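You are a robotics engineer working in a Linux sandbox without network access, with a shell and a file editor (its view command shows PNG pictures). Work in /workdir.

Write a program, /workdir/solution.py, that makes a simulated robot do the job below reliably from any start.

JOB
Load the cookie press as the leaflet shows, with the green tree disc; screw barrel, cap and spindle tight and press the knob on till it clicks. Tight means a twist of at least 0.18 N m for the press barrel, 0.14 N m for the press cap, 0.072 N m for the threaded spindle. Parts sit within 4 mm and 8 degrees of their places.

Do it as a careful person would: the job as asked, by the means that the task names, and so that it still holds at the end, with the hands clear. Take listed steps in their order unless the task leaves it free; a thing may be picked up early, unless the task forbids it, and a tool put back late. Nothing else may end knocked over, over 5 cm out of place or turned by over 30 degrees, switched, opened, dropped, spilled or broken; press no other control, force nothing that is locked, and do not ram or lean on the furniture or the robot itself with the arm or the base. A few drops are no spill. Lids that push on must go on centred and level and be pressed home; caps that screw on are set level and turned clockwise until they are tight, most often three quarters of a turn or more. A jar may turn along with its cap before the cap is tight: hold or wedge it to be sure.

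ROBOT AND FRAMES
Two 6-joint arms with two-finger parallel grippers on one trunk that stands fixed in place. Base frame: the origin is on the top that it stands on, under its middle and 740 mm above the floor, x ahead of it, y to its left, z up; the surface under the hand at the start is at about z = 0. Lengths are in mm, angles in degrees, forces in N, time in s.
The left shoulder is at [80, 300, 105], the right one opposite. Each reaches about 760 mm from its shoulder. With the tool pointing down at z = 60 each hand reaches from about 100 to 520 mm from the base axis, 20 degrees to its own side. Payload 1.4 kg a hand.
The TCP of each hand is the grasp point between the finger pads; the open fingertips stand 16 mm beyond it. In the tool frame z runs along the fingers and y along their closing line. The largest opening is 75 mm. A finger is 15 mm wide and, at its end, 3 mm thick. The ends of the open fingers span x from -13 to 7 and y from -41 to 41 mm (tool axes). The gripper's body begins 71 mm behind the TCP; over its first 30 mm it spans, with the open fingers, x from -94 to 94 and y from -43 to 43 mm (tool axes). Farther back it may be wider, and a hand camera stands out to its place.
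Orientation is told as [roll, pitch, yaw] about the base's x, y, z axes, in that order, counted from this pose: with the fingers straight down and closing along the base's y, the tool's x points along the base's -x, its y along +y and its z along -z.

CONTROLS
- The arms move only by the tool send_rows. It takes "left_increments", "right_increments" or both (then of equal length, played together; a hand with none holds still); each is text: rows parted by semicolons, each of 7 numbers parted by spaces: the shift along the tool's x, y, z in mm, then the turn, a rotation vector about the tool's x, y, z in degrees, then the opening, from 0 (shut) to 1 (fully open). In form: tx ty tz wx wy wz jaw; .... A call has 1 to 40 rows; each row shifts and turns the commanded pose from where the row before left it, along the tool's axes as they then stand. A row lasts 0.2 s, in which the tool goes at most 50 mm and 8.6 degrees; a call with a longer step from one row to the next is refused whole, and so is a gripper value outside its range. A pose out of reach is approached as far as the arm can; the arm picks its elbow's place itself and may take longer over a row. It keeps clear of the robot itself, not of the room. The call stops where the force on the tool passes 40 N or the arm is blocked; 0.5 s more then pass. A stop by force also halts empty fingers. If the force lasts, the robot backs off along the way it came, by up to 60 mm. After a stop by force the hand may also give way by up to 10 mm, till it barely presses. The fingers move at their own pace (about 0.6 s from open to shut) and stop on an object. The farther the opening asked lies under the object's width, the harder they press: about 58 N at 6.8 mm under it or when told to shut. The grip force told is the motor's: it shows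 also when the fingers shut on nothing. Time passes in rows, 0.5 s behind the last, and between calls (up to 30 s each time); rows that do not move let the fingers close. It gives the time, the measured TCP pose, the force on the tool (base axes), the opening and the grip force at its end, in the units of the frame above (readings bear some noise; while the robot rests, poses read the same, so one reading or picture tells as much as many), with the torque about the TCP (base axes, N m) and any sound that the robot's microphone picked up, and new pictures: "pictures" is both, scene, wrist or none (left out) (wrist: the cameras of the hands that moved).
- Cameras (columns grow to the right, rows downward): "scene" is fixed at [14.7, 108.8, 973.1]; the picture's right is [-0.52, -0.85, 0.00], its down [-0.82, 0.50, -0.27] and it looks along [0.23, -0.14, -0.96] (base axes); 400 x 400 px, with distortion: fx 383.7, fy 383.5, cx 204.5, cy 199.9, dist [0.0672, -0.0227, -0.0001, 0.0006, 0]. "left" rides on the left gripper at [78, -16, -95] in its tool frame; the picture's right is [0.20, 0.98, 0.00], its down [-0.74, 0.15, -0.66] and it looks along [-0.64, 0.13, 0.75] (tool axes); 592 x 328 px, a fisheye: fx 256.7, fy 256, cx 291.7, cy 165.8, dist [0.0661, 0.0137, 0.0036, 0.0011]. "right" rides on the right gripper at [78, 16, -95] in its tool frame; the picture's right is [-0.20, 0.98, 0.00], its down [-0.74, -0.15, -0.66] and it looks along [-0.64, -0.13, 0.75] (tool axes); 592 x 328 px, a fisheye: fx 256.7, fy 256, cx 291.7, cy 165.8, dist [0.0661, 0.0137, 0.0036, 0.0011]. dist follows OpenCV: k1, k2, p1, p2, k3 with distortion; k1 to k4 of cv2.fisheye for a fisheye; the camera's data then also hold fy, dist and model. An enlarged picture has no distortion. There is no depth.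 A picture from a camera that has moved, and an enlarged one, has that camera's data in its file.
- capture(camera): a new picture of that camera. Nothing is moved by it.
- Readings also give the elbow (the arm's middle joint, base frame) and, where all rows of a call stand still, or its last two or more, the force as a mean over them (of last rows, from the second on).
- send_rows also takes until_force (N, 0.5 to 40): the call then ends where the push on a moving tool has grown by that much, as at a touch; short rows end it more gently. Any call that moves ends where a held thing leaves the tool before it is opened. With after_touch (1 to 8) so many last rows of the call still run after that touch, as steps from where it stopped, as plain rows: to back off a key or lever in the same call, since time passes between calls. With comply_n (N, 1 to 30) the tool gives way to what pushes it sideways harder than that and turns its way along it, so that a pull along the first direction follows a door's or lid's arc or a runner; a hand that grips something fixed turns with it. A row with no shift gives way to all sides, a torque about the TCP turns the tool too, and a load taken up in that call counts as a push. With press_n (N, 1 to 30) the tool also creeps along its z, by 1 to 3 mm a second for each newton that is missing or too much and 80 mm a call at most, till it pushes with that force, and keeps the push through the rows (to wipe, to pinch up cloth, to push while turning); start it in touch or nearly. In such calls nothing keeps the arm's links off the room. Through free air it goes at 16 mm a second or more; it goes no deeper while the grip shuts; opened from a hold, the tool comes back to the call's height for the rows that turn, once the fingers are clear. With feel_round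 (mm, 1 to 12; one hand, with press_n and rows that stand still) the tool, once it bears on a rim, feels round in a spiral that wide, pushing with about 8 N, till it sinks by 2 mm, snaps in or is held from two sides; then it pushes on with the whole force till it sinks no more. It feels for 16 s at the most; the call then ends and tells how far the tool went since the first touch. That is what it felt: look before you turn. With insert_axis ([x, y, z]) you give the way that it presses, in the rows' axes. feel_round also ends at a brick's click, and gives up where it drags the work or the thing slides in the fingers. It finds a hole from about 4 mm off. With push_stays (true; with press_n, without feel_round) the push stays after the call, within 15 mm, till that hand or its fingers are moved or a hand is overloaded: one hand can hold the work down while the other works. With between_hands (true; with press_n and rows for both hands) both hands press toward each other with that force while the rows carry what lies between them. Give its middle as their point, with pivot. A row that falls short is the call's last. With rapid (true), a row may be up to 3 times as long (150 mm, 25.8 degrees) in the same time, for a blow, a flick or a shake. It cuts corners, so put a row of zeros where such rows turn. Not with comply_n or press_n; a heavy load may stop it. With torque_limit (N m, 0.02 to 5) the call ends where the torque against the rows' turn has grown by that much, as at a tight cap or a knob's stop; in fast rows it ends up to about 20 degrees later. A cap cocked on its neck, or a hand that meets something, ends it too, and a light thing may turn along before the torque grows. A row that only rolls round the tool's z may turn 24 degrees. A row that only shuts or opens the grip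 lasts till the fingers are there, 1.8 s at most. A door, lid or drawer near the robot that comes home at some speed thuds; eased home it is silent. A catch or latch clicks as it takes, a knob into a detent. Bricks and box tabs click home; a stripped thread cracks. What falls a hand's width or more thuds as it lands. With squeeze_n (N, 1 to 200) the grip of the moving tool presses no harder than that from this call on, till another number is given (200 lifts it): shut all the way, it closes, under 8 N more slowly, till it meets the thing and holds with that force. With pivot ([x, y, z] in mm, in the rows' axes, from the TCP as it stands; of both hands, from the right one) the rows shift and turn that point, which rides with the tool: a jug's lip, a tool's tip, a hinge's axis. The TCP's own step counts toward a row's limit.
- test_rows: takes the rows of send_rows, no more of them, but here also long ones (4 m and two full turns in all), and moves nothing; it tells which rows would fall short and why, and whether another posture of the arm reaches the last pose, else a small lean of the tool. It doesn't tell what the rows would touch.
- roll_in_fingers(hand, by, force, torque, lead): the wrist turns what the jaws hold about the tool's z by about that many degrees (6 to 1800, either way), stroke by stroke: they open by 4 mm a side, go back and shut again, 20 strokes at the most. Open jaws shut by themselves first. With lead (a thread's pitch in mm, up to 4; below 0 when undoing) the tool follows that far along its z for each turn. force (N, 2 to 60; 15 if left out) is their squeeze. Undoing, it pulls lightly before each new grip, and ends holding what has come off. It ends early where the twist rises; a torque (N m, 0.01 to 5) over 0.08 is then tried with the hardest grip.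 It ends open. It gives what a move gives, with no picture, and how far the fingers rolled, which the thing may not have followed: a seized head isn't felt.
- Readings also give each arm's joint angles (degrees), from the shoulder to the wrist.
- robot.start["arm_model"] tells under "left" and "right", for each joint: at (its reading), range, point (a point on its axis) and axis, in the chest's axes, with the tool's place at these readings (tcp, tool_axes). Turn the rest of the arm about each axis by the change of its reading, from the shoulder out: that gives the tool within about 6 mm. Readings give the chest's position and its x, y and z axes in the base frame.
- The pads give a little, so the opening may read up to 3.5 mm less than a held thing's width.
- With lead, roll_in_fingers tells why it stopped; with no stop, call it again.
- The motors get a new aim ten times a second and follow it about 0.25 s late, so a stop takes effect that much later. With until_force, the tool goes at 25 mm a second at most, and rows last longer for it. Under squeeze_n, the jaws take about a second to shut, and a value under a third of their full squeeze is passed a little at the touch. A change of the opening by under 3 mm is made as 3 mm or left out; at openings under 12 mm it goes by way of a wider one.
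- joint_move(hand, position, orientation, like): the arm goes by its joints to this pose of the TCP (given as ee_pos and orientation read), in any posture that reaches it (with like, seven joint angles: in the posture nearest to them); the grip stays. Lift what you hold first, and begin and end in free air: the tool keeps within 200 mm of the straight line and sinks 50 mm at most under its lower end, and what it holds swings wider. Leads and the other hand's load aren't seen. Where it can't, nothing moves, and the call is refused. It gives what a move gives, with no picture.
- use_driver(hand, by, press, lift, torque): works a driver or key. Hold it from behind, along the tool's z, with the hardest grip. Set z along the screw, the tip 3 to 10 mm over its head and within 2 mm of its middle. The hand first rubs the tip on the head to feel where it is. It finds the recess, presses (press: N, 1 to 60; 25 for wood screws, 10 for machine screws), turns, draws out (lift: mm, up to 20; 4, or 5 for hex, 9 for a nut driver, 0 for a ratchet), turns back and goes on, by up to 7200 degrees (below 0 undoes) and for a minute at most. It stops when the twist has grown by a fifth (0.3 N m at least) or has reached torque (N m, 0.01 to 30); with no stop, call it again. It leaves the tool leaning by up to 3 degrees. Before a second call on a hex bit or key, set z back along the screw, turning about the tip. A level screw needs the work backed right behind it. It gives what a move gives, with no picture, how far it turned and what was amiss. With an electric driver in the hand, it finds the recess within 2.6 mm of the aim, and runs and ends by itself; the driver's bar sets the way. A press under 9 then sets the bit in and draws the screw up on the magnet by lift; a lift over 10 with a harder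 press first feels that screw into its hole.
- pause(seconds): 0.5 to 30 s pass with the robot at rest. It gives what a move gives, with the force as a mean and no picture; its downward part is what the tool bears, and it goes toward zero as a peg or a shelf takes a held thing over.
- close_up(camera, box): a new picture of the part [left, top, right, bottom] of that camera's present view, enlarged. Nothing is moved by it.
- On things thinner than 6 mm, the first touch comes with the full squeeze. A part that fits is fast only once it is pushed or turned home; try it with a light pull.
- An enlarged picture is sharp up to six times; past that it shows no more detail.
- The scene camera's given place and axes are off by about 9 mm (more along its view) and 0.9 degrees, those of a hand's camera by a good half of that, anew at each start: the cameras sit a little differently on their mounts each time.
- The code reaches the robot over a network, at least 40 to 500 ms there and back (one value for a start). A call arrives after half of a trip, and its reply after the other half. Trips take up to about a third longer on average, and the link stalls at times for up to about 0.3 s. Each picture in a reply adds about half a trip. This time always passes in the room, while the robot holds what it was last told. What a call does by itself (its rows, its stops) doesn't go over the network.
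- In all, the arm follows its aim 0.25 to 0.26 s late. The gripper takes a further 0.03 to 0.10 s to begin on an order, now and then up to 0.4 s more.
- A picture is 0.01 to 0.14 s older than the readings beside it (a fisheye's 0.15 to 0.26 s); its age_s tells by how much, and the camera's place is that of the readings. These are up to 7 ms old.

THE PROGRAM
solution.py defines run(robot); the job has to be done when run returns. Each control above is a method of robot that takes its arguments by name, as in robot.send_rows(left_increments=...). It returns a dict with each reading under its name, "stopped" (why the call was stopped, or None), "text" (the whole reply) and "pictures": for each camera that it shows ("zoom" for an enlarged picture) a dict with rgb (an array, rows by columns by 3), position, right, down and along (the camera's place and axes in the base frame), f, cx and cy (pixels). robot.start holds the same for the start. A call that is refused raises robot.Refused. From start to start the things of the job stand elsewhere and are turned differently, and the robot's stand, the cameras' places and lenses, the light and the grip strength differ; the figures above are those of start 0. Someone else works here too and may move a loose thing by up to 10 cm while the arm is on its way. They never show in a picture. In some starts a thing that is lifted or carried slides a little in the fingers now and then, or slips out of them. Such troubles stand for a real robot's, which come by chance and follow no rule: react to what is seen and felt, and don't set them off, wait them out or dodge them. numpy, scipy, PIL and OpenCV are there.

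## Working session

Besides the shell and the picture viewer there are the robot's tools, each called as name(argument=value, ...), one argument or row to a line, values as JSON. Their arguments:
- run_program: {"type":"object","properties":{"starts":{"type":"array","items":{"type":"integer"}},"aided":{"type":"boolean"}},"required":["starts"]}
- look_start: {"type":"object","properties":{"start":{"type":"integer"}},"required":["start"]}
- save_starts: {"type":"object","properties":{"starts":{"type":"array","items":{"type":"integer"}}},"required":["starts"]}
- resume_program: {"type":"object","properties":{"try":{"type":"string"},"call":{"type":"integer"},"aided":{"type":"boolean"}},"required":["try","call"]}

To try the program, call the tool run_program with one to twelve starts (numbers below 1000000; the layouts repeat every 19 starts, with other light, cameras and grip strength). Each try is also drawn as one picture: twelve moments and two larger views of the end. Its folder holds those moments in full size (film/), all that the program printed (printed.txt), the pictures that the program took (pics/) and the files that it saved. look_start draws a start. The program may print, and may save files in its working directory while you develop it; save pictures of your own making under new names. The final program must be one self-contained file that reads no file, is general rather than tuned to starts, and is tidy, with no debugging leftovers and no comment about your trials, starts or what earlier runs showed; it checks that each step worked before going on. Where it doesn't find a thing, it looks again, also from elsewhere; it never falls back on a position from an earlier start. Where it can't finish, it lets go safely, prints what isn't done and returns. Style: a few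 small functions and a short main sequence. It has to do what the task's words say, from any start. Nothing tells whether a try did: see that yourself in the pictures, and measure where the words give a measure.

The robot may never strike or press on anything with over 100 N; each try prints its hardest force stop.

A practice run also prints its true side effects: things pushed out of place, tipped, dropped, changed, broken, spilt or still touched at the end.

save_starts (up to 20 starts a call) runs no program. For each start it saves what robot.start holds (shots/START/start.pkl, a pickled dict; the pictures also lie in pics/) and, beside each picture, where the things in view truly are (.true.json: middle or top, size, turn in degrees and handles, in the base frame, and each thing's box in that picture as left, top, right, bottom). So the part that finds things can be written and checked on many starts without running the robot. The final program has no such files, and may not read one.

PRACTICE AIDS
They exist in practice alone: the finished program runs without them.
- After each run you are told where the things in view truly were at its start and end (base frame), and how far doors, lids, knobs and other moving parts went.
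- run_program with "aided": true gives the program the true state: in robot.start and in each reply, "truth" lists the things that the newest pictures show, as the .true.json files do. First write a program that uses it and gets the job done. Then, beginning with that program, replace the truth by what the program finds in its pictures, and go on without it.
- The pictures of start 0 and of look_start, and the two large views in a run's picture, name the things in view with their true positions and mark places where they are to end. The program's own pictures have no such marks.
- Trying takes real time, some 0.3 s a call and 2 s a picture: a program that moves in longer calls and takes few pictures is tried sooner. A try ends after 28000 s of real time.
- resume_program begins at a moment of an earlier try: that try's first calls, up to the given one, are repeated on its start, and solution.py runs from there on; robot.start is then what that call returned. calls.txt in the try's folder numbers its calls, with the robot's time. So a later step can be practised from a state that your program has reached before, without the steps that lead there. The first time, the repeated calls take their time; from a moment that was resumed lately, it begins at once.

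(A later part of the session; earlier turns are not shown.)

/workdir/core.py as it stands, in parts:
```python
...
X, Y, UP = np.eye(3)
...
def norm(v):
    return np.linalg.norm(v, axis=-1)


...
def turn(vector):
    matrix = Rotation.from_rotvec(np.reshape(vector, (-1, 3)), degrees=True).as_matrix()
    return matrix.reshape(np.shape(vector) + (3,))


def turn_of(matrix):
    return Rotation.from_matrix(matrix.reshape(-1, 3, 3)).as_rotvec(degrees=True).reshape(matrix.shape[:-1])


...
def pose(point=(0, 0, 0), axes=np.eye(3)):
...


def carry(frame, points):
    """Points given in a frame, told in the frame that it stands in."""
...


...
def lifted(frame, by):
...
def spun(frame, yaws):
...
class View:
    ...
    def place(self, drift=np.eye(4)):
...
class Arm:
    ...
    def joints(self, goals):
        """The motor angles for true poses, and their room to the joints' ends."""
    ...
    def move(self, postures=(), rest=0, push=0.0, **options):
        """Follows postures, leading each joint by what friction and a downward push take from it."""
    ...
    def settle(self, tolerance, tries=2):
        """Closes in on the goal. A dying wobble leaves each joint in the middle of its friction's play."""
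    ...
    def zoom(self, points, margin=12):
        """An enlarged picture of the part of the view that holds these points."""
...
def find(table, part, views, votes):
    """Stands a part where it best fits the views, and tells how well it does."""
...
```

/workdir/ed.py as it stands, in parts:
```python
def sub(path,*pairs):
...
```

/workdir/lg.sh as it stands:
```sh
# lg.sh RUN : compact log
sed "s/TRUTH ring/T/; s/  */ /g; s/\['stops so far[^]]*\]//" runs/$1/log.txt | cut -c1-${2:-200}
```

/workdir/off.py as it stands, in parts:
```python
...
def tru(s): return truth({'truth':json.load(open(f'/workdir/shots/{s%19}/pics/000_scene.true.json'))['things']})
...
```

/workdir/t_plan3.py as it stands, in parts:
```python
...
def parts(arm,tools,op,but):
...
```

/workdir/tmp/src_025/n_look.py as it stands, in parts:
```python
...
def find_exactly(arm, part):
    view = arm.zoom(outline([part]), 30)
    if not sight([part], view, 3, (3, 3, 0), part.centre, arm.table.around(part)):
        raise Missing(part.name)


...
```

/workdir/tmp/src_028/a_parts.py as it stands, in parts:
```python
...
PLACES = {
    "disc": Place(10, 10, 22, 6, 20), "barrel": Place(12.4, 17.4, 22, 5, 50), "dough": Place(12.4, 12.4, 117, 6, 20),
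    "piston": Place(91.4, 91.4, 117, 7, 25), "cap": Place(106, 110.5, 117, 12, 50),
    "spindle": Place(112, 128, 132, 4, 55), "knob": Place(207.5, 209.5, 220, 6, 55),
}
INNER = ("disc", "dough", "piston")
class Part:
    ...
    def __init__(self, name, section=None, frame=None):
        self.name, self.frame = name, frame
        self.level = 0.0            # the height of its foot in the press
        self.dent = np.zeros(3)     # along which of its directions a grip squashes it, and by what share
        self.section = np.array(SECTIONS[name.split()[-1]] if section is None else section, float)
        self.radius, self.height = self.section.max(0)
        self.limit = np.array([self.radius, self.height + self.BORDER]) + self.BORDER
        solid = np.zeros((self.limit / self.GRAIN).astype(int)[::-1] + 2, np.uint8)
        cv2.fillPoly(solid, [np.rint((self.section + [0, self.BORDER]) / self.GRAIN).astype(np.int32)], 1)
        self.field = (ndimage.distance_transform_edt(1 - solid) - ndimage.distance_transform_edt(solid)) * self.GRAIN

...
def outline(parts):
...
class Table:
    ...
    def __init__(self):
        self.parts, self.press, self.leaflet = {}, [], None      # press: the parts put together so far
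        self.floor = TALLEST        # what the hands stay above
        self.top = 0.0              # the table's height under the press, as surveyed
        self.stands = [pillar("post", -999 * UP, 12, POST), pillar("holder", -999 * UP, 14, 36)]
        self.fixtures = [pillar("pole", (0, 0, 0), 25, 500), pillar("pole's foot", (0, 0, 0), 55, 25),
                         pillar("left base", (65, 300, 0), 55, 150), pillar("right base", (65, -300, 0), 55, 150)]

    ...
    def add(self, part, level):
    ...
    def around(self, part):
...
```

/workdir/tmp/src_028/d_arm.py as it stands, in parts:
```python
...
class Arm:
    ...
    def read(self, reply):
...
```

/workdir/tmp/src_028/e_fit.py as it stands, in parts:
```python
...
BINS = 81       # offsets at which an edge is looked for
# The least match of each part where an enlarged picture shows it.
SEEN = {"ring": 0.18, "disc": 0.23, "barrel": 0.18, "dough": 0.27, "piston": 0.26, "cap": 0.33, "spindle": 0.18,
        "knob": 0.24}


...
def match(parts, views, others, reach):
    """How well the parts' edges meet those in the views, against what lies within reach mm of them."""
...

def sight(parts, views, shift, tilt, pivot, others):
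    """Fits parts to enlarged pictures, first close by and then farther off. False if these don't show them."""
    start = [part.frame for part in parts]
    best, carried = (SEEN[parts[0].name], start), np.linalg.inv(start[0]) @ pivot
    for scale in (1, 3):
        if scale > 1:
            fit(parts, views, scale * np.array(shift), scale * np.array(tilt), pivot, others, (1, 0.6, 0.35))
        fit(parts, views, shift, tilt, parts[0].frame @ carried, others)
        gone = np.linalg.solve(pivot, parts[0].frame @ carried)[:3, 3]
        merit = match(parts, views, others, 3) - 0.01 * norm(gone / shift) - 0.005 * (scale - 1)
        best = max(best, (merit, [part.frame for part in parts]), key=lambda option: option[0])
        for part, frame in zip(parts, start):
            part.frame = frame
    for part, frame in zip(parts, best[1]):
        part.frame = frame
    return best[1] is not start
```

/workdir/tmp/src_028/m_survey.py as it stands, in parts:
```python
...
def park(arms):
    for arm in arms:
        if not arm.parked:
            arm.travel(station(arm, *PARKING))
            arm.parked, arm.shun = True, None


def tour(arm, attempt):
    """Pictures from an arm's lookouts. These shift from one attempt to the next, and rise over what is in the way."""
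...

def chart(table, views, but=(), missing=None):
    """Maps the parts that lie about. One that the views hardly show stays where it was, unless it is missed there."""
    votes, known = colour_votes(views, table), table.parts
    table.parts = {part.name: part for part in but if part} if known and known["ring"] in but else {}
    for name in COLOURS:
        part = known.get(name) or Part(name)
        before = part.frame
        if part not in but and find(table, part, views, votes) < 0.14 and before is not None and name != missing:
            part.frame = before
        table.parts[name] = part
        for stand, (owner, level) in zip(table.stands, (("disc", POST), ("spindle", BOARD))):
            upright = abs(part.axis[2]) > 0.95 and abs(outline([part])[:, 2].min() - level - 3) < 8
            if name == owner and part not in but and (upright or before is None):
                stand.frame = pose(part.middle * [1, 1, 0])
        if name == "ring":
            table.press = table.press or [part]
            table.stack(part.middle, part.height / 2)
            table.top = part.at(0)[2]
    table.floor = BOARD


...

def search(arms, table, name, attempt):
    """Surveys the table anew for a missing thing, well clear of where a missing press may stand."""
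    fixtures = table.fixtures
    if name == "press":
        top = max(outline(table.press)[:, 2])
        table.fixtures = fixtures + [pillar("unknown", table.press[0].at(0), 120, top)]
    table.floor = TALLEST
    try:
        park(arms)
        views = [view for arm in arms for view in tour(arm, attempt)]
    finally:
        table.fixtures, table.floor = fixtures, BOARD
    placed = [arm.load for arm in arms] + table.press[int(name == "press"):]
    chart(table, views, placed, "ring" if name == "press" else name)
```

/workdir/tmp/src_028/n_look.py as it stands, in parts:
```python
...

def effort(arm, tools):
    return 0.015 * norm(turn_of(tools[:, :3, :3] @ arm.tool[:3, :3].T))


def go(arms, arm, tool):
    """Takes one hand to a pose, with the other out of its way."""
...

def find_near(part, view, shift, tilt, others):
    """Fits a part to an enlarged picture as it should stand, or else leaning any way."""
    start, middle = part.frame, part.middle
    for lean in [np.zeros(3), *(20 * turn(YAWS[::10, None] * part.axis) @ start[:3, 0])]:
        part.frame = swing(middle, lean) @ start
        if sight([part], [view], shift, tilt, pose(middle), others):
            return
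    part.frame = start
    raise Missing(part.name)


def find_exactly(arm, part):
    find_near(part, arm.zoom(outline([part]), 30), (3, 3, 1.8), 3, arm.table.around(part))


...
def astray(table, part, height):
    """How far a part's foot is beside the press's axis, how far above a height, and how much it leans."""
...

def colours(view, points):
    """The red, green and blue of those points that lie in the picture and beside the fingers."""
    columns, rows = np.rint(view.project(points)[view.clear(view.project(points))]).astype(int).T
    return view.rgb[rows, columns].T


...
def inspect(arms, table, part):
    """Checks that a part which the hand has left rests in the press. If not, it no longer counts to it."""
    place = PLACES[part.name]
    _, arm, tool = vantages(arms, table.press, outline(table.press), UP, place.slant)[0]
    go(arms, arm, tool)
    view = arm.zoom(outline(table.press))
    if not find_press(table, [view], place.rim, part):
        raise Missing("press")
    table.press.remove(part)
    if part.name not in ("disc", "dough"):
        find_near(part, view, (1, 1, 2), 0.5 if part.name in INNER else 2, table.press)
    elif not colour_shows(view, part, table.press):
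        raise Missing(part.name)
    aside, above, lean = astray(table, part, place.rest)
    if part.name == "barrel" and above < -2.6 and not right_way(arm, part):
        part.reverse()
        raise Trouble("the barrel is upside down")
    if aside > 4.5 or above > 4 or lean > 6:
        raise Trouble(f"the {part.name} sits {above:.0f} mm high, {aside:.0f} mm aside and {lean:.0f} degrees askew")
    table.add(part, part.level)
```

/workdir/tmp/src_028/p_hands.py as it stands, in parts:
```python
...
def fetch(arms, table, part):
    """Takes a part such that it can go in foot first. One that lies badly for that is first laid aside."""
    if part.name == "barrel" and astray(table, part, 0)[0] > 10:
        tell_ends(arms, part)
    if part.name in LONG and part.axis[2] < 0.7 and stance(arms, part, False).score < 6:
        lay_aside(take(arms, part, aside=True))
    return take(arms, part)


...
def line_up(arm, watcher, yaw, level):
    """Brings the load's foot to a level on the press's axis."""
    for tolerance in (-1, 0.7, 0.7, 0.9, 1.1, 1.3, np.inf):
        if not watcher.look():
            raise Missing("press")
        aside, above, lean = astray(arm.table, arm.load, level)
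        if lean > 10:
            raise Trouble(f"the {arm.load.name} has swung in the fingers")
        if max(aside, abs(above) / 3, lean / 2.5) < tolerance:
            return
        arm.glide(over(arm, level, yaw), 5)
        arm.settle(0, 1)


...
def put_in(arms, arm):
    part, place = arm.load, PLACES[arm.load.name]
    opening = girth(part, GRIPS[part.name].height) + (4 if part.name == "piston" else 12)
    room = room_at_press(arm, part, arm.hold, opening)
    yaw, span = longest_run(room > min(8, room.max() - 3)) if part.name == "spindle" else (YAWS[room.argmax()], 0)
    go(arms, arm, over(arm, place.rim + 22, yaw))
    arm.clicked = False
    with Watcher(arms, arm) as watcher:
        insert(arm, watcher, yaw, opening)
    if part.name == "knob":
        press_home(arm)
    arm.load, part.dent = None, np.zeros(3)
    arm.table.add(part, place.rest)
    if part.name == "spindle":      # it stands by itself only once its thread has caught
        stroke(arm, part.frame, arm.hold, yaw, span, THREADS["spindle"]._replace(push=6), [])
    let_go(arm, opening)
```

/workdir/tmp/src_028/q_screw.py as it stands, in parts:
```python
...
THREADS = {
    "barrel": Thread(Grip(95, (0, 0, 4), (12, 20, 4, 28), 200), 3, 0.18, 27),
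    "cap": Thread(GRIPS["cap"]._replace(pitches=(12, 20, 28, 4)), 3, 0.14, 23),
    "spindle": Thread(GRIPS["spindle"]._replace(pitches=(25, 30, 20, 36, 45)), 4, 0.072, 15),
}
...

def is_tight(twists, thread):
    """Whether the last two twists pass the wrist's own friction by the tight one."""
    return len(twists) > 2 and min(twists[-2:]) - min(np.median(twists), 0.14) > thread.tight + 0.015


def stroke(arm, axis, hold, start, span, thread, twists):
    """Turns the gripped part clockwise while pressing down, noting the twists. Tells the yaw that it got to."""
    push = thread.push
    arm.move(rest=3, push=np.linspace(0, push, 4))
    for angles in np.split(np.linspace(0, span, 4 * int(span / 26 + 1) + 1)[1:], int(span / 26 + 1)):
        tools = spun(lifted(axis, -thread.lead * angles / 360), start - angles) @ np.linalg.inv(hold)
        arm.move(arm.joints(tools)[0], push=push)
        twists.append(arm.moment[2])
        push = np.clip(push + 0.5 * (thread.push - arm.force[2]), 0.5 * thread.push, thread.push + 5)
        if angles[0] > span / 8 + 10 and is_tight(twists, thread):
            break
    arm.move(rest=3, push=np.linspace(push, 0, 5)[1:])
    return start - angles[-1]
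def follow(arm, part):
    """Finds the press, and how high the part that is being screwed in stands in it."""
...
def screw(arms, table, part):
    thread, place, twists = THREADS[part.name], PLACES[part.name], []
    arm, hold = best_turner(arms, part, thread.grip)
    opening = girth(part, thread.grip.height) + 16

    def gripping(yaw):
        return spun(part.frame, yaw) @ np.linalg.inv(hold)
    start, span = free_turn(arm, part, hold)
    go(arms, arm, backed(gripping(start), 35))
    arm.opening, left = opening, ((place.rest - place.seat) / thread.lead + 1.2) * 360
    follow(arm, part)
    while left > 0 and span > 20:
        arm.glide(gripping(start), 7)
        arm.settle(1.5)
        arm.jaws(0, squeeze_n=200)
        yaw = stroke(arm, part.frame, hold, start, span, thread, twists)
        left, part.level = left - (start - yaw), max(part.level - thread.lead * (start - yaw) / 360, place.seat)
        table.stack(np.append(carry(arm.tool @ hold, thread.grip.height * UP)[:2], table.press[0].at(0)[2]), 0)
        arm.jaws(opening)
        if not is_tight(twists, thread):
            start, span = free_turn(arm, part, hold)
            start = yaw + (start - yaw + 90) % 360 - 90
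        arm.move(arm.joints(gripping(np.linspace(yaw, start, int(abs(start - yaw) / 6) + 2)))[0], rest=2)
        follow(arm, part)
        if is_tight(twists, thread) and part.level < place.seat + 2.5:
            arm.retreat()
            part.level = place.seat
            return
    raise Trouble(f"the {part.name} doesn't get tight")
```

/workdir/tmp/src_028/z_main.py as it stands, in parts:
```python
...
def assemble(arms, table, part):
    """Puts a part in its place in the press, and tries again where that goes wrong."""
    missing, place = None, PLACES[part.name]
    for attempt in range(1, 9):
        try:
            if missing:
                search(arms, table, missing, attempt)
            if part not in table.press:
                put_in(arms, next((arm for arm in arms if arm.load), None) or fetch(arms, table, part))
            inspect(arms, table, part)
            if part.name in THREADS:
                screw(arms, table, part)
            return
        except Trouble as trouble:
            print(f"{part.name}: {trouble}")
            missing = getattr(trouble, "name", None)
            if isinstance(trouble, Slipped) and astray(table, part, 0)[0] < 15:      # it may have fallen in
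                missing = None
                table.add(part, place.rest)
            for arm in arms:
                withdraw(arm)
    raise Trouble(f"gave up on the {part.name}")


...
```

```bash
cd /workdir; sh lg.sh 028_start32 170 | awk '/assemble.*DOUGH/,/assemble.*PISTON/' | grep -v "^ #" | grep -E "!!|chart|>> |colour|<< take|<< assemble" | cut -c1-130; sh lg.sh 028_start32 170 | grep -n -E "assemble|!!" | head -30;  sh lg.sh 028_start33 900 | grep -m1 chart; sh lg.sh 028_start33 900 | grep -m12 "<< find"; python -c "
from off import *
print({k:(v['centre'],v['yaw']) for k,v in tru(33).items()})"
```

```text
>> assemble 436 DOUGH cpu 111
<< take left w 32.9 | T [302. 198. 96.] t0 y-79
>> put_in 449 dough left
!! dough: the press is not where it should be
>> withdraw 486 left
>> withdraw 487 right
>> search 487 press
<< chart disc [ 320. -108. 39.] t0 cross disc [221. 74. 26.] t0 star disc [199. 196. 27.] t1 knob [ 177. -226. 18.] t16 cap [ 345.
!! dough: the press is not where it should be
>> withdraw 530 left
>> withdraw 530 right
>> search 531 press
<< chart disc [349. -53. 36.] t0 cross disc [221. 74. 25.] t0 star disc [199. 196. 26.] t1 knob [ 177. -226. 18.] t16 cap [ 346. -
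!! dough: the press is not where it should be
>> withdraw 571 left
>> withdraw 571 right
>> search 572 press
<< chart disc [ 322. -108. 35.] t0 cross disc [221. 74. 26.] t1 star disc [200. 195. 27.] t3 knob [ 177. -226. 18.] t17 cap [ 345.
!! dough: the press is not where it should be
>> withdraw 605 left
>> withdraw 605 right
>> search 606 press
<< chart disc [199. 198. 17.] t0 cross disc [221. 74. 26.] t0 star disc [200. 196. 27.] t1 knob [ 177. -227. 18.] t15 cap [ 345. -
<< colour_shows True
<< assemble | T [-1. 0. 52.] t0 y-120
>> assemble 644 PISTON cpu 256
34:>> assemble 38 DISC cpu 40
100:<< assemble | T [ 0. -1. 11.] t0 y-116
101:>> assemble 73 BARREL cpu 57
274:!! barrel: the barrel doesn't get tight
405:!! barrel: the barrel doesn't get tight
559:<< assemble | T [ 0. 0. 65.] t0 y-61
560:>> assemble 436 DOUGH cpu 111
651:!! dough: the press is not where it should be
692:!! dough: the press is not where it should be
730:!! dough: the press is not where it should be
763:!! dough: the press is not where it should be
801:<< assemble | T [-1. 0. 52.] t0 y-120
802:>> assemble 644 PISTON cpu 256
804:!! piston: there is no room to grip the piston as it lies
809:!! piston: there is no room to grip the piston as it lies
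814:!! piston: there is no room to grip the piston as it lies
819:!! piston: there is no room to grip the piston as it lies
824:!! piston: there is no room to grip the piston as it lies
829:!! piston: there is no room to grip the piston as it lies
834:!! piston: there is no room to grip the piston as it lies
839:!! piston: there is no room to grip the piston as it lies
843:!! Stopped: gave up on the piston. Not done: piston, cap, spindle, knob.
<< chart disc [169. 215. 22.] t1 cross disc [170. 152. 22.] t2 star disc [170. 277. 22.] t1 knob [ 323. -249. 14.] t15 cap [291. -71. 18.] t1 ring [200. 60. 9.] t0 dough [305. 177. 44.] t2 barrel [234. 189. 30.] t90 piston [ 158. -160. 19.] t4 spindle [ 282. -198. 61.] t2
<< find disc 0.19
<< find cross disc 0.15
<< find star disc 0.22
<< find knob 0.19
<< find cap 0.29
<< find ring 0.22
<< find dough 0.34
<< find barrel 0.32
<< find piston 0.19
<< find spindle 0.28
<< find cross disc 0.09
<< find star disc 0.12
{'ring': ([214.0, 57.0, 11.0], -101.0), 'disc': ([185.0, 210.0, 23.0], -90.0), 'dough': ([319.0, 171.0, 47.0], -111.0), 'piston': ([168.0, -160.0, 19.0], -23.0), 'barrel': ([249.0, 183.0, 32.0], -86.0), 'cap': ([302.0, -74.0, 21.0], 6.0), 'spindle': ([290.0, -200.0, 62.0], -90.0), 'knob': ([333.0, -252.0, 17.0], 11.0), 'leaflet': ([489.0, 98.0, 133.0], -95.0), 'disc board': ([240.0, 210.0, 11.0], -90.0), 'star disc': ([185.0, 272.0, 23.0], -90.0), 'parts board': ([240.0, -150.0, 18.0], -90.0), 'cross disc': ([185.0, 148.0, 23.0], -90.0)}
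```

```bash
cd /workdir; cat > t_seen.py <<'E'
import glob,re,sys,collections,numpy as np
D=collections.defaultdict(list)
for f in sorted(sum((glob.glob(f'runs/{r}_start*/log.txt') for r in sys.argv[1:]),[])):
    L=[l.rstrip() for l in open(f) if not l.startswith(' #')]
    run=f.split('/')[1]; ctx='?'; step=''
    for i,l in enumerate(L):
        if l.startswith('>> assemble'): step=l.split()[3].lower()
        if l.startswith('<< stance'): ctx='loose'
        elif l.startswith('>> put_in'): ctx='put'
        elif l.startswith('<< best_turner'): ctx='screw'
        elif l.startswith('<< vantages') and ctx!='put': ctx='vant'
        elif l.startswith('<< vantages') and not L[i+1].startswith('<< watcher'): ctx='insp'
        m=re.match(r'\s+fit f(\d+)_\d+_(\w+)\s+(FAILED)?\s*\[([\d., -]+)\]',l)
        if m:
            v=max(map(float,m.group(4).split(','))); c=ctx
            if ctx=='loose' and L[i+1].startswith('<< take'): c='held'
            D[m.group(2),c,step if m.group(2)=='ring' else ''].append((v,run[2:3]+'/'+run.split('start')[1]+'#'+m.group(1)))
for k in sorted(D):
    v=sorted(D[k]); print(*k,len(v),'med',v[len(v)//2][0],'|',' '.join(f'{a:.2f}:{b}' for a,b in v[:7]))
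E
python t_seen.py 027 028
```

```text
barrel held  18 med 0.41 | 0.30:8/33#079 0.31:8/33#311 0.34:7/1#089 0.35:8/30#079 0.37:8/23#090 0.39:7/0#074 0.39:8/21#071
barrel insp  14 med 0.46 | 0.43:7/6#180 0.44:8/27#168 0.44:8/32#101 0.45:8/21#092 0.46:7/0#121 0.46:7/1#110 0.46:7/10#131
barrel loose  23 med 0.37 | 0.22:8/33#071 0.26:8/33#246 0.31:8/33#248 0.32:8/31#074 0.33:7/0#088 0.33:7/3#065 0.34:7/6#088
barrel put  238 med 0.41 | 0.16:8/33#189 0.17:8/33#193 0.19:8/33#088 0.19:8/33#149 0.19:8/33#149 0.19:8/33#169 0.20:8/33#149
barrel screw  115 med 0.45 | 0.27:8/27#451 0.38:8/27#170 0.41:8/30#116 0.41:8/30#144 0.41:8/32#186 0.41:8/32#396 0.41:8/33#341
barrel vant  23 med 0.39 | 0.20:8/33#068 0.22:8/33#068 0.26:8/33#243 0.30:7/10#084 0.33:8/27#121 0.34:8/27#069 0.35:7/0#064
cap held  10 med 0.66 | 0.61:7/7#286 0.62:7/0#312 0.63:8/21#230 0.65:8/23#285 0.65:8/30#237 0.66:7/3#359 0.66:7/6#357
cap insp  10 med 0.62 | 0.57:8/30#261 0.59:8/21#255 0.59:8/23#302 0.59:8/28#357 0.61:8/33#514 0.62:7/3#383 0.62:8/31#277
cap loose  10 med 0.61 | 0.59:7/0#306 0.59:7/6#348 0.60:8/28#318 0.60:8/31#255 0.61:8/30#229 0.61:8/33#479 0.62:8/21#224
cap put  106 med 0.52 | 0.39:8/33#490 0.40:8/33#494 0.41:8/33#506 0.42:8/33#498 0.43:8/33#502 0.44:7/0#316 0.44:7/0#323
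cap screw  53 med 0.68 | 0.29:7/6#411 0.64:7/6#418 0.64:8/23#304 0.64:8/31#279 0.65:7/3#385 0.65:7/6#385 0.65:7/7#304
cap vant  1 med 0.59 | 0.59:7/6#416
disc held  14 med 0.6 | 0.54:7/0#045 0.54:7/6#049 0.57:8/27#046 0.57:8/33#045 0.58:7/10#048 0.60:7/7#044 0.60:8/21#047
disc loose  14 med 0.56 | 0.53:7/3#038 0.53:8/23#042 0.53:8/28#039 0.53:8/31#038 0.53:8/32#040 0.54:7/1#041 0.55:8/30#038
disc put  155 med 0.48 | 0.24:7/10#052 0.25:7/10#052 0.28:7/0#049 0.29:7/0#049 0.30:7/0#053 0.30:7/0#053 0.30:8/21#051
dough held  13 med 0.54 | 0.42:7/3#168 0.48:7/6#265 0.50:7/7#221 0.50:8/32#449 0.52:8/28#201 0.53:8/23#191 0.54:7/1#187
dough insp  6 med 0.28 | 0.24:7/0#234 0.24:7/7#248 0.26:7/6#308 0.28:7/10#242 0.28:7/3#309 0.30:7/1#214
dough loose  84 med 0.21 | 0.00:7/1#268 0.00:7/1#268 0.00:7/1#312 0.00:7/1#312 0.00:7/1#312 0.00:7/1#403 0.00:7/1#403
dough put  254 med 0.44 | 0.21:7/3#174 0.22:7/10#237 0.22:7/3#174 0.26:7/0#229 0.28:7/10#207 0.28:7/10#211 0.28:7/7#240
knob held  10 med 0.66 | 0.57:8/33#819 0.61:8/23#603 0.62:8/31#577 0.64:7/7#632 0.65:7/3#737 0.66:7/6#702 0.66:8/21#538
knob insp  10 med 0.4 | 0.32:8/23#641 0.32:8/28#727 0.33:7/0#1092 0.34:8/21#594 0.39:7/3#794 0.40:7/6#731 0.42:8/30#570
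knob loose  17 med 0.53 | 0.11:7/7#585 0.11:7/7#585 0.11:7/7#585 0.11:7/7#585 0.13:7/7#585 0.13:7/7#585 0.14:7/7#585
knob put  235 med 0.5 | 0.15:8/21#557 0.31:8/21#554 0.32:7/7#657 0.32:8/21#542 0.32:8/21#546 0.32:8/21#560 0.32:8/21#574
piston held  10 med 0.59 | 0.55:7/0#284 0.56:7/7#258 0.56:8/23#244 0.56:8/31#228 0.57:8/28#281 0.59:7/3#319 0.59:8/30#200
piston insp  10 med 0.43 | 0.41:8/31#252 0.42:8/23#275 0.43:7/7#277 0.43:8/28#313 0.43:8/30#227 0.43:8/33#476 0.44:7/6#346
piston loose  18 med 0.54 | 0.12:7/0#237 0.13:7/0#237 0.13:7/0#237 0.13:7/0#237 0.13:7/0#237 0.14:7/0#237 0.16:7/0#237
piston put  131 med 0.48 | 0.04:7/3#345 0.04:7/3#345 0.04:8/23#270 0.05:8/21#217 0.05:8/28#308 0.07:7/7#272 0.07:7/7#272
ring insp barrel 15 med 0.3 | 0.27:7/6#180 0.28:8/21#092 0.29:7/0#121 0.29:7/7#144 0.29:8/32#101 0.30:7/10#131 0.30:8/27#168
ring insp cap 10 med 0.37 | 0.34:8/21#255 0.34:8/23#302 0.35:8/28#357 0.36:8/30#261 0.37:7/0#328 0.37:7/7#302 0.37:8/31#277
ring insp disc 14 med 0.47 | 0.38:7/1#074 0.40:8/23#077 0.41:8/32#073 0.43:8/30#066 0.44:7/0#062 0.44:7/7#065 0.44:8/33#066
ring insp dough 13 med 0.3 | 0.12:8/32#486 0.28:7/6#308 0.29:7/7#248 0.30:7/0#234 0.30:7/10#242 0.30:8/31#220 0.30:8/33#444
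ring insp knob 10 med 0.37 | 0.35:8/21#594 0.35:8/30#570 0.36:8/23#641 0.37:7/0#1092 0.37:7/7#703 0.37:8/28#727 0.40:8/31#611
ring insp piston 10 med 0.36 | 0.32:8/21#222 0.33:7/6#346 0.35:8/23#275 0.35:8/30#227 0.36:8/28#313 0.36:8/31#252 0.37:7/7#277
ring insp spindle 12 med 0.38 | 0.34:8/30#359 0.35:7/7#394 0.38:7/0#655 0.38:7/0#810 0.38:8/21#356 0.38:8/23#398 0.38:8/28#476
ring put barrel 193 med 0.37 | 0.17:7/3#075 0.19:8/33#107 0.22:7/10#117 0.23:7/6#159 0.23:8/32#096 0.24:7/7#098 0.24:7/7#114
ring put cap 90 med 0.32 | 0.23:7/0#323 0.25:7/6#378 0.26:8/21#249 0.26:8/23#297 0.26:8/30#256 0.27:7/0#320 0.27:7/3#378
ring put disc 126 med 0.46 | 0.38:8/31#047 0.39:7/1#061 0.39:8/23#052 0.40:7/10#068 0.40:7/6#061 0.40:7/7#048 0.40:8/23#052
ring put dough 202 med 0.31 | 0.11:7/3#220 0.12:7/3#296 0.13:7/3#178 0.13:7/3#277 0.14:7/3#273 0.14:7/3#292 0.15:7/3#281
ring put knob 186 med 0.46 | 0.11:7/0#1080 0.17:7/0#1050 0.19:7/0#1046 0.20:7/0#1038 0.21:7/0#1042 0.21:7/0#1058 0.21:7/0#1064
ring put piston 106 med 0.34 | 0.28:7/0#288 0.28:7/0#292 0.28:7/0#295 0.28:7/6#338 0.28:8/21#211 0.29:7/3#342 0.29:7/6#327
ring put spindle 202 med 0.41 | 0.00:7/0#627 0.15:7/0#401 0.17:7/0#445 0.18:7/0#437 0.18:7/3#452 0.19:7/0#429 0.19:7/0#449
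ring screw barrel 114 med 0.35 | 0.28:8/27#425 0.29:8/27#170 0.31:8/28#136 0.31:8/32#103 0.31:8/33#341 0.32:8/21#094 0.32:8/23#110
ring screw cap 52 med 0.38 | 0.33:7/7#330 0.33:8/23#345 0.34:8/23#317 0.35:7/7#317 0.35:7/7#344 0.35:8/21#314 0.35:8/23#330
ring screw spindle 171 med 0.57 | 0.50:8/30#394 0.50:8/30#416 0.51:8/23#400 0.51:8/30#372 0.51:8/30#383 0.51:8/30#405 0.51:8/30#427
ring vant barrel 9 med 0.3 | 0.11:8/27#536 0.11:8/27#576 0.22:8/27#456 0.24:8/27#498 0.30:8/32#314 0.31:8/27#392 0.32:8/27#269
ring vant cap 1 med 0.32 | 0.32:7/6#416
ring vant dough 4 med 0.13 | 0.11:8/32#571 0.13:8/32#530 0.13:8/32#605 0.21:8/32#644
spindle held  15 med 0.5 | 0.35:7/0#510 0.36:7/0#750 0.39:7/0#568 0.40:7/0#623 0.41:7/0#769 0.45:8/30#324 0.49:8/31#345
spindle insp  24 med 0.18 | 0.11:7/0#463 0.12:7/0#463 0.12:7/0#655 0.13:7/0#463 0.13:7/0#655 0.13:7/0#655 0.13:7/0#655
spindle loose  44 med 0.24 | 0.12:7/0#523 0.18:7/0#523 0.18:7/0#580 0.18:7/0#697 0.18:7/0#697 0.19:7/0#523 0.20:7/0#580
spindle put  271 med 0.39 | 0.16:8/33#591 0.28:7/7#376 0.28:8/33#595 0.30:7/7#376 0.31:7/7#372 0.31:7/7#372 0.31:8/33#591
spindle screw  171 med 0.49 | 0.45:8/21#391 0.45:8/30#394 0.45:8/30#416 0.45:8/30#523 0.46:7/0#812 0.46:7/0#837 0.46:7/0#908
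```

```bash
cd /workdir; python - <<'E'
import sys; sys.argv=['x','027','028']
src=open('t_seen.py').read().split('for k in sorted')[0]; exec(src)
for k in sorted(D):
    if k[1] in('loose','vant') or k[:2] in (('spindle','insp'),):
        print(*k, ' '.join(f'{a:.2f}:{b.split("#")[0]}' for a,b in sorted(D[k]) if a>0.16))
sys.argv=['x','028']; exec(src)
for k in sorted(D):
    if k[1]=='put': 
        v=sorted(x for x in D[k] if not (x[1].startswith('8/33') and int(x[1][-3:])<240) and not x[1].startswith('8/32')); print(*k,' '.join(f'{a:.2f}:{b[2:]}' for a,b in v[:8]))
E
```

```text
barrel loose  0.22:8/33 0.26:8/33 0.31:8/33 0.32:8/31 0.33:7/0 0.33:7/3 0.34:7/6 0.34:7/6 0.35:8/28 0.36:7/0 0.37:8/21 0.37:8/28 0.37:8/32 0.38:7/7 0.38:8/27 0.38:8/27 0.40:7/7 0.40:8/30 0.40:8/33 0.41:7/10 0.41:8/33 0.42:7/1 0.42:8/23
barrel vant  0.20:8/33 0.22:8/33 0.26:8/33 0.30:7/10 0.33:8/27 0.34:8/27 0.35:7/0 0.35:8/32 0.36:7/6 0.37:8/31 0.38:8/21 0.39:7/3 0.39:7/6 0.41:7/7 0.42:7/1 0.43:8/23 0.45:8/28 0.46:8/27 0.46:8/30 0.46:8/32 0.47:8/27 0.48:8/32 0.49:8/33
cap loose  0.59:7/0 0.59:7/6 0.60:8/28 0.60:8/31 0.61:8/30 0.61:8/33 0.62:8/21 0.63:7/3 0.63:7/7 0.63:8/23
cap vant  0.59:7/6
disc loose  0.53:7/3 0.53:8/23 0.53:8/28 0.53:8/31 0.53:8/32 0.54:7/1 0.55:8/30 0.56:7/10 0.56:7/7 0.58:8/21 0.58:8/27 0.59:7/6 0.59:8/33 0.62:7/0
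dough loose  0.17:7/1 0.17:7/1 0.17:7/10 0.17:7/10 0.17:7/10 0.18:7/10 0.19:7/1 0.19:7/10 0.19:7/10 0.19:7/10 0.20:7/1 0.20:7/10 0.21:7/1 0.21:7/1 0.21:7/10 0.22:7/10 0.22:7/10 0.22:7/10 0.23:7/10 0.23:7/10 0.24:7/10 0.25:7/1 0.27:7/1 0.27:7/1 0.27:7/10 0.27:7/10 0.28:7/10 0.29:7/10 0.29:7/10 0.29:7/10 0.30:7/10 0.30:7/10 0.30:7/10 0.30:7/10 0.31:7/10 0.32:7/1 0.35:7/1 0.36:7/1 0.39:7/1 0.42:7/1 0.43:7/6 0.44:7/1 0.44:8/32 0.48:7/7 0.49:7/10 0.49:8/23 0.50:8/30 0.51:7/0 0.51:7/1 0.51:8/21 0.52:7/3 0.53:8/31 0.54:8/28 0.56:8/33
knob loose  0.31:8/33 0.53:8/23 0.54:7/7 0.56:7/0 0.56:7/6 0.56:8/31 0.58:7/3 0.58:8/21 0.58:8/30 0.65:8/28
piston loose  0.48:8/28 0.54:8/21 0.54:8/23 0.54:8/30 0.55:7/0 0.55:7/6 0.56:7/7 0.56:8/33 0.57:7/3 0.57:8/31 0.58:8/28
ring vant barrel 0.22:8/27 0.24:8/27 0.30:8/32 0.31:8/27 0.32:8/27 0.32:8/32 0.33:8/33
ring vant cap 0.32:7/6
ring vant dough 0.21:8/32
spindle insp  0.18:7/0 0.18:7/0 0.35:7/0 0.38:8/28 0.39:7/7 0.39:8/30 0.42:8/31 0.42:8/33 0.44:7/6 0.45:7/3 0.45:8/21 0.47:8/23
spindle loose  0.18:7/0 0.18:7/0 0.18:7/0 0.18:7/0 0.19:7/0 0.20:7/0 0.20:7/0 0.20:7/0 0.20:7/0 0.20:7/0 0.21:7/0 0.22:7/0 0.22:7/0 0.22:7/0 0.22:7/0 0.23:7/0 0.23:7/0 0.23:7/0 0.24:7/0 0.24:7/0 0.24:7/0 0.24:7/0 0.25:7/0 0.26:7/0 0.27:7/0 0.28:7/0 0.30:7/0 0.31:7/0 0.31:7/0 0.32:7/0 0.32:7/0 0.37:7/0 0.39:7/0 0.47:8/30 0.49:7/0 0.49:7/3 0.50:7/6 0.50:8/23 0.50:8/33 0.51:8/21 0.51:8/28 0.51:8/31 0.52:7/7
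barrel put  0.27:21#086 0.29:21#079 0.30:30#084 0.31:21#083 0.32:30#092 0.32:30#095 0.33:21#075 0.33:23#099
cap put  0.39:33#490 0.40:33#494 0.41:33#506 0.42:33#498 0.43:33#502 0.44:21#234 0.46:21#249 0.46:33#509
disc put  0.30:21#051 0.39:31#047 0.39:31#059 0.40:27#050 0.40:31#051 0.40:31#055 0.40:31#063 0.41:21#051
dough put  0.34:28#215 0.34:31#215 0.34:33#439 0.35:21#183 0.35:33#413 0.36:23#197 0.36:30#184 0.36:33#439
knob put  0.15:21#557 0.31:21#554 0.32:21#542 0.32:21#546 0.32:21#560 0.32:21#574 0.33:21#550 0.33:21#562
piston put  0.04:23#270 0.05:21#217 0.05:28#308 0.11:33#471 0.18:30#222 0.20:31#246 0.25:30#219 0.29:23#270
ring put barrel 0.25:21#075 0.25:21#083 0.27:21#079 0.28:21#086 0.28:30#095 0.30:23#095 0.30:27#162 0.31:27#135
ring put cap 0.26:21#249 0.26:23#297 0.26:30#256 0.27:31#272 0.28:28#352 0.28:30#249 0.28:30#256 0.29:21#249
ring put disc 0.38:31#047 0.39:23#052 0.40:23#052 0.41:27#050 0.41:31#063 0.42:30#049 0.42:31#047 0.42:31#055
ring put dough 0.24:23#221 0.26:21#167 0.26:21#171 0.26:21#179 0.26:21#186 0.26:21#186 0.26:23#201 0.26:23#205
ring put knob 0.39:21#557 0.43:33#827 0.44:21#578 0.45:21#550 0.45:21#554 0.45:21#574 0.45:23#612 0.45:33#823
ring put piston 0.28:21#211 0.29:21#214 0.29:28#305 0.29:33#468 0.30:21#217 0.30:28#305 0.30:33#468 0.31:21#214
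ring put spindle 0.29:33#591 0.33:21#330 0.36:21#338 0.37:21#334 0.37:21#342 0.37:21#345 0.37:30#328 0.38:23#375
spindle put  0.16:33#591 0.28:33#595 0.31:33#591 0.32:28#439 0.34:28#459 0.34:33#599 0.35:21#342 0.35:31#354
```

```bash
cd /workdir; sh lg.sh 028_start33 170 | awk '/assemble.*KNOB/,/put_in/' | grep -v "^ #" | head; sh lg.sh 028_start28 170 | awk '/assemble.*PISTON/,/put_in/' | grep -v "^ #" | grep -v find | head -22;  sh lg.sh 028_start27 170 | sed -n '/#73 /,/#82 /p'; cd runs; ls 028_start33/f81*knob*
```

```text
>> assemble 809 KNOB cpu 426
<< stance right score 14.0 pitch 28 aside False
 fit f811_296_knob [0.31, 0.31] at [ 327. -249. 2.5] moved [ 2.7 -0.6 -2.3] tilt 6.8 by 4.1 | T [ 333. -252. 17.] t19 y11
 fit f819_297_knob [0.3, 0.57] at [ 325.3 -246.8 57.3] moved [ 1.4 -2. 3.5] tilt 19.0 by 25.8 | T [ 332. -252. 68.] t19 y11
<< take right w 42.9 | T [ 332. -252. 68.] t19 y11
>> put_in 819 knob right
>> assemble 220 PISTON cpu 131
<< stance right score 14.3 pitch 20 aside False
 fit f223_084_piston [0.48, 0.47] at [ 290.5 -129.1 8.4] moved [ 1.7 2.2 -0.3] tilt 1.0 by 1.2 | T [ 290. -140. 19.] t0 y-76
!! piston: the piston is not where it should be
>> withdraw 226 left
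>> withdraw 226 right
>> search 229 piston
<< chart ring [184. 13. 14.] t0 disc [184. 13. 14.] t0 barrel [184. 13. 68.] t0 dough [184. 13. 55.] t0 cross disc [173. 152. 27.] t2 star disc [165. 275. 28.] t1 knob [ 
<< stance left score 16.0 pitch 12 aside False
 fit f273_085_piston [0.58, 0.58] at [ 206.3 -120.4 10.5] moved [ 3.2 -2.7 0.1] tilt 1.1 by 2.0 | T [ 204. -124. 19.] t0 y-77
 fit f281_086_piston [0.57, 0.56] at [ 206.2 -119.9 60.5] moved [0. 0.3 0.1] tilt 0.8 by 0.8 | T [ 204. -123. 69.] t1 y-77
<< take left w 17.6 | T [ 204. -123. 69.] t1 y-77
>> put_in 281 piston left
 #73 201.7 l n4 [330.1, 98.0, 54.1] [-13.2, 31.6, -158.7] F [-0.9, 0.65, 1.35] [0.07, -0.07, -0.01] w 60.0 0.0 
 #74 207.5 l n26 [330.1, 96.4, 56.4] [-12.8, 31.9, -158.7] F [1.6, -3.5, -0.2] [0.03, 0.0, -0.03] w 60.0 0.1 
 #75 213.4 l n26 [329.9, 98.3, 56.6] [-13.0, 31.9, -158.3] F [-1.3, 0.2, -1.9] [0.02, -0.03, 0.03] w 60.0 0.1 
 #76 215.2 l n6 [340.4, 109.4, 33.4] [-13.2, 31.7, -158.6] F [-0.92, 0.13, 2.53] [-0.03, 0.08, 0.05] w 60.0 0.0 
 #77 217.7 l n7 {'squeeze_n': 200} [340.8, 109.8, 33.0] [-13.4, 32.2, -159.1] F [0.73, -3.19, 1.55] [-0.08, 0.18, 0.04] w 46.4 56.7 
 #78 220.3 l n9 [341.9, 109.6, 84.0] [-13.2, 32.2, -158.9] F [-0.3, -0.1, 0.1] [0.03, 0.02, -0.02] w 0.0 44.2 stopped in row 8 (left hand): the held thing left the tool; 
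!! barrel: the barrel is not where it should be
<< astray [247.3 79.2 88.7] | T [378. 110. 32.] t90 y-63
>> withdraw 78 left
 #79 222.1 l n6 [341.9, 109.6, 84.0] [-13.2, 32.2, -158.9] F [-0.42, -0.02, -0.28] [0.0, -0.01, 0.03] w 0.0 44.2 
 #80 223.8 l n4 [341.8, 109.6, 84.0] [-13.2, 32.2, -159.0] F [-0.27, 0.01, 0.05] [-0.02, -0.01, 0.01] w 12.0 0.1 
 #81 225.7 l n6 [329.5, 96.9, 107.4] [-13.2, 32.1, -159.0] F [0.15, 1.27, -2.7] [-0.01, -0.07, -0.06] w 12.0 0.0 
>> withdraw 81 right
>> search 81 barrel
 #82 232.8 l n32 [232.8, 351.0, 220.0] [-0.9, -23.6, 10.7] F [0.87, -0.69, 1.04] [0.09, -0.07, -0.05] w 74.4 0.1 
028_start33/f811_296_knob.jpg
028_start33/f819_297_knob.jpg
```

```bash
cd /workdir; cat ed.py
python - <<'E'
from ed import sub
# thresholds
sub('e_fit.py','''# The least match of each part where an enlarged picture shows it.
SEEN = {"ring": 0.18, "disc": 0.23, "barrel": 0.18, "dough": 0.27, "piston": 0.26, "cap": 0.33, "spindle": 0.18,
        "knob": 0.24}
''','''# The match of each part where an enlarged picture shows it plainly, and the shares of that which tell
# that it is there at all, and where it is when it is known to be there.
PLAIN = {"ring": 0.35, "disc": 0.48, "barrel": 0.38, "dough": 0.49, "piston": 0.5, "cap": 0.58, "spindle": 0.38,
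         "knob": 0.5}
SURELY, FAINTLY = 0.74, 0.54
''','def sight(parts, views, shift, tilt, pivot, others):','def sight(parts, views, shift, tilt, pivot, others, least=FAINTLY):',
'(SEEN[parts[0].name], start)','(least * PLAIN[parts[0].name], start)')
sub('n_look.py','def find_near(part, view, shift, tilt, others):','def find_near(part, view, shift, tilt, others, least):',
'pose(middle), others):','pose(middle), others, least):',
'''    find_near(part, arm.zoom(outline([part]), 30), (3, 3, 1.8), 3, arm.table.around(part))''',
'''    view = arm.zoom(outline([part]), 30)
    find_near(part, view, (3, 3, 1.8), 3, arm.table.around(part), FAINTLY if part.confirmed else SURELY)''',
'0.5 if part.name in INNER else 2, table.press)','0.5 if part.name in INNER else 2, table.press, FAINTLY)',
'''def effort(arm, tools):
    return 0.015 * norm(turn_of(tools[:, :3, :3] @ arm.tool[:3, :3].T))
''','''def effort(arm, tools):
    """What it costs to turn the hand to each pose. After a failure chance adds to it, so that others get a turn."""
    chance = np.random.default_rng(arm.table.failures).uniform(0, 2 * min(arm.table.failures, 2), len(tools))
    return 0.015 * norm(turn_of(tools[:, :3, :3] @ arm.tool[:3, :3].T)) + chance
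''')
sub('a_parts.py','''        self.level = 0.0            # the height of its foot in the press
''','''        self.level = 0.0            # the height of its foot in the press
        self.confirmed = False      # whether it was missed, and then surveyed in the same place
        self.twists = []            # what the wrist has read while screwing it
''','''        self.top = 0.0              # the table's height under the press, as surveyed
''','''        self.top = 0.0              # the table's height under the press, as surveyed
        self.failures = 0           # how often the present step has gone wrong
''')
sub('m_survey.py','''            arm.parked, arm.shun = True, None
''','''        arm.parked, arm.shun = True, None
''','''def chart(table, views, but=(), missing=None):
    """Maps the parts that lie about. One that the views hardly show stays where it was, unless it is missed there."""''',
'''def chart(table, views, but=(), missed=None):
    """Maps the parts that lie about. One that the views hardly show stays where it was, unless it was missed there."""''',
'''        before = part.frame
        if part not in but and find(table, part, views, votes) < 0.14 and before is not None and name != missing:
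            part.frame = before
''','''        before = part.frame
        if part not in but and find(table, part, views, votes) < 0.14 and before is not None and name != missed:
            part.frame = before
        part.confirmed = name == missed and norm(part.middle - carry(before, part.height / 2 * UP)) < 10
''','''def search(arms, table, name, attempt):
''','''def search(arms, table, name):
''','tour(arm, attempt)]','tour(arm, table.failures)]',
'''    chart(table, views, placed, "ring" if name == "press" else name)
''','''    chart(table, views, placed, "ring" if name == "press" else None if at_press(table, table.parts[name]) else name)
''')
sub('n_look.py','''def colours(view, points):''','''def at_press(table, part):
    return norm((part.middle - table.press[0].middle)[:2]) < 15


def colours(view, points):''')
sub('p_hands.py','''    if part.name == "barrel" and astray(table, part, 0)[0] > 10:''','''    if part.name == "barrel" and not at_press(table, part):''',
'''        arm.settle(0, 1)
''','''        arm.settle(0)
''','''        stroke(arm, part.frame, arm.hold, yaw, span, THREADS["spindle"]._replace(push=6), [])''','''        stroke(arm, part, arm.hold, yaw, span, 6)''')
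sub('q_screw.py','0.18, 27)','0.18, 30)','0.14, 23)','0.14, 26)','0.072, 15)','0.072, 19)',
'''def is_tight(twists, thread):
    """Whether the last two twists pass the wrist's own friction by the tight one."""
    return len(twists) > 2 and min(twists[-2:]) - min(np.median(twists), 0.14) > thread.tight + 0.015


def stroke(arm, axis, hold, start, span, thread, twists):
    """Turns the gripped part clockwise while pressing down, noting the twists. Tells the yaw that it got to."""
    push = thread.push
    arm.move(rest=3, push=np.linspace(0, push, 4))
    for angles in np.split(np.linspace(0, span, 4 * int(span / 26 + 1) + 1)[1:], int(span / 26 + 1)):
        tools = spun(lifted(axis, -thread.lead * angles / 360), start - angles) @ np.linalg.inv(hold)
        arm.move(arm.joints(tools)[0], push=push)
        twists.append(arm.moment[2])
        push = np.clip(push + 0.5 * (thread.push - arm.force[2]), 0.5 * thread.push, thread.push + 5)
        if angles[0] > span / 8 + 10 and is_tight(twists, thread):
            break
''','''def is_tight(part):
    """Whether the last two twists pass the wrist's own friction, which the first ones show, by the tight one."""
    friction = min(np.median(part.twists[:15]), 0.13)
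    return min(part.twists[-2:]) - friction > THREADS[part.name].tight + 0.02


def stroke(arm, part, hold, start, span, force):
    """Turns the gripped part clockwise under a downward force, noting the twists. Tells the yaw that it got to."""
    push, pieces, lead = force, int(span / 26 + 1), THREADS[part.name].lead
    arm.move(rest=3, push=np.linspace(0, push, 4))
    for piece, angles in enumerate(np.split(np.linspace(0, span, 4 * pieces + 1)[1:], pieces)):
        push = np.clip(push + 0.6 * (force - arm.force[2]), 0.5 * force, 1.6 * force)
        tools = spun(lifted(part.frame, -lead * angles / 360), start - angles) @ np.linalg.inv(hold)
        arm.move(arm.joints(tools)[0], push=push)
        part.twists.append(arm.moment[2])
        if piece and is_tight(part):
            break
''','''    thread, place, twists = THREADS[part.name], PLACES[part.name], []
''','''    thread, place = THREADS[part.name], PLACES[part.name]
''','''    arm.opening, left = opening, ((place.rest - place.seat) / thread.lead + 1.2) * 360
    follow(arm, part)
''','''    arm.opening = opening
    follow(arm, part)
    left = (max(part.level - place.seat, 0) / thread.lead + 1) * 360
''','stroke(arm, part.frame, hold, start, span, thread, twists)','stroke(arm, part, hold, start, span, thread.push)',
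'if not is_tight(twists, thread):','if not is_tight(part):','if is_tight(twists, thread) and','if is_tight(part) and')
sub('z_main.py','''    missing, place = None, PLACES[part.name]
    for attempt in range(1, 9):
        try:
            if missing:
                search(arms, table, missing, attempt)
''','''    missing, place = None, PLACES[part.name]
    for table.failures in range(10):
        try:
            if missing:
                search(arms, table, missing)
            if missing == part.name and at_press(table, part):      # it may have fallen in
                table.add(part, place.rest)
''','''            if isinstance(trouble, Slipped) and astray(table, part, 0)[0] < 15:      # it may have fallen in
                missing = None
                table.add(part, place.rest)
''','')
E
grep -n "Slipped\|SEEN" src/*.py *.py | grep -v core.py
```

```text
def sub(path,*pairs):
    path='/workdir/src/'+path; s=open(path).read()
    for a,b in zip(pairs[::2],pairs[1::2]):
        assert s.count(a)==1,(path,s.count(a),a)
        s=s.replace(a,b)
    open(path,'w').write(s)
src/a_geom.py:34:class Slipped(Missing):
src/d_arm.py:80:                raise Slipped(lost.name)
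```

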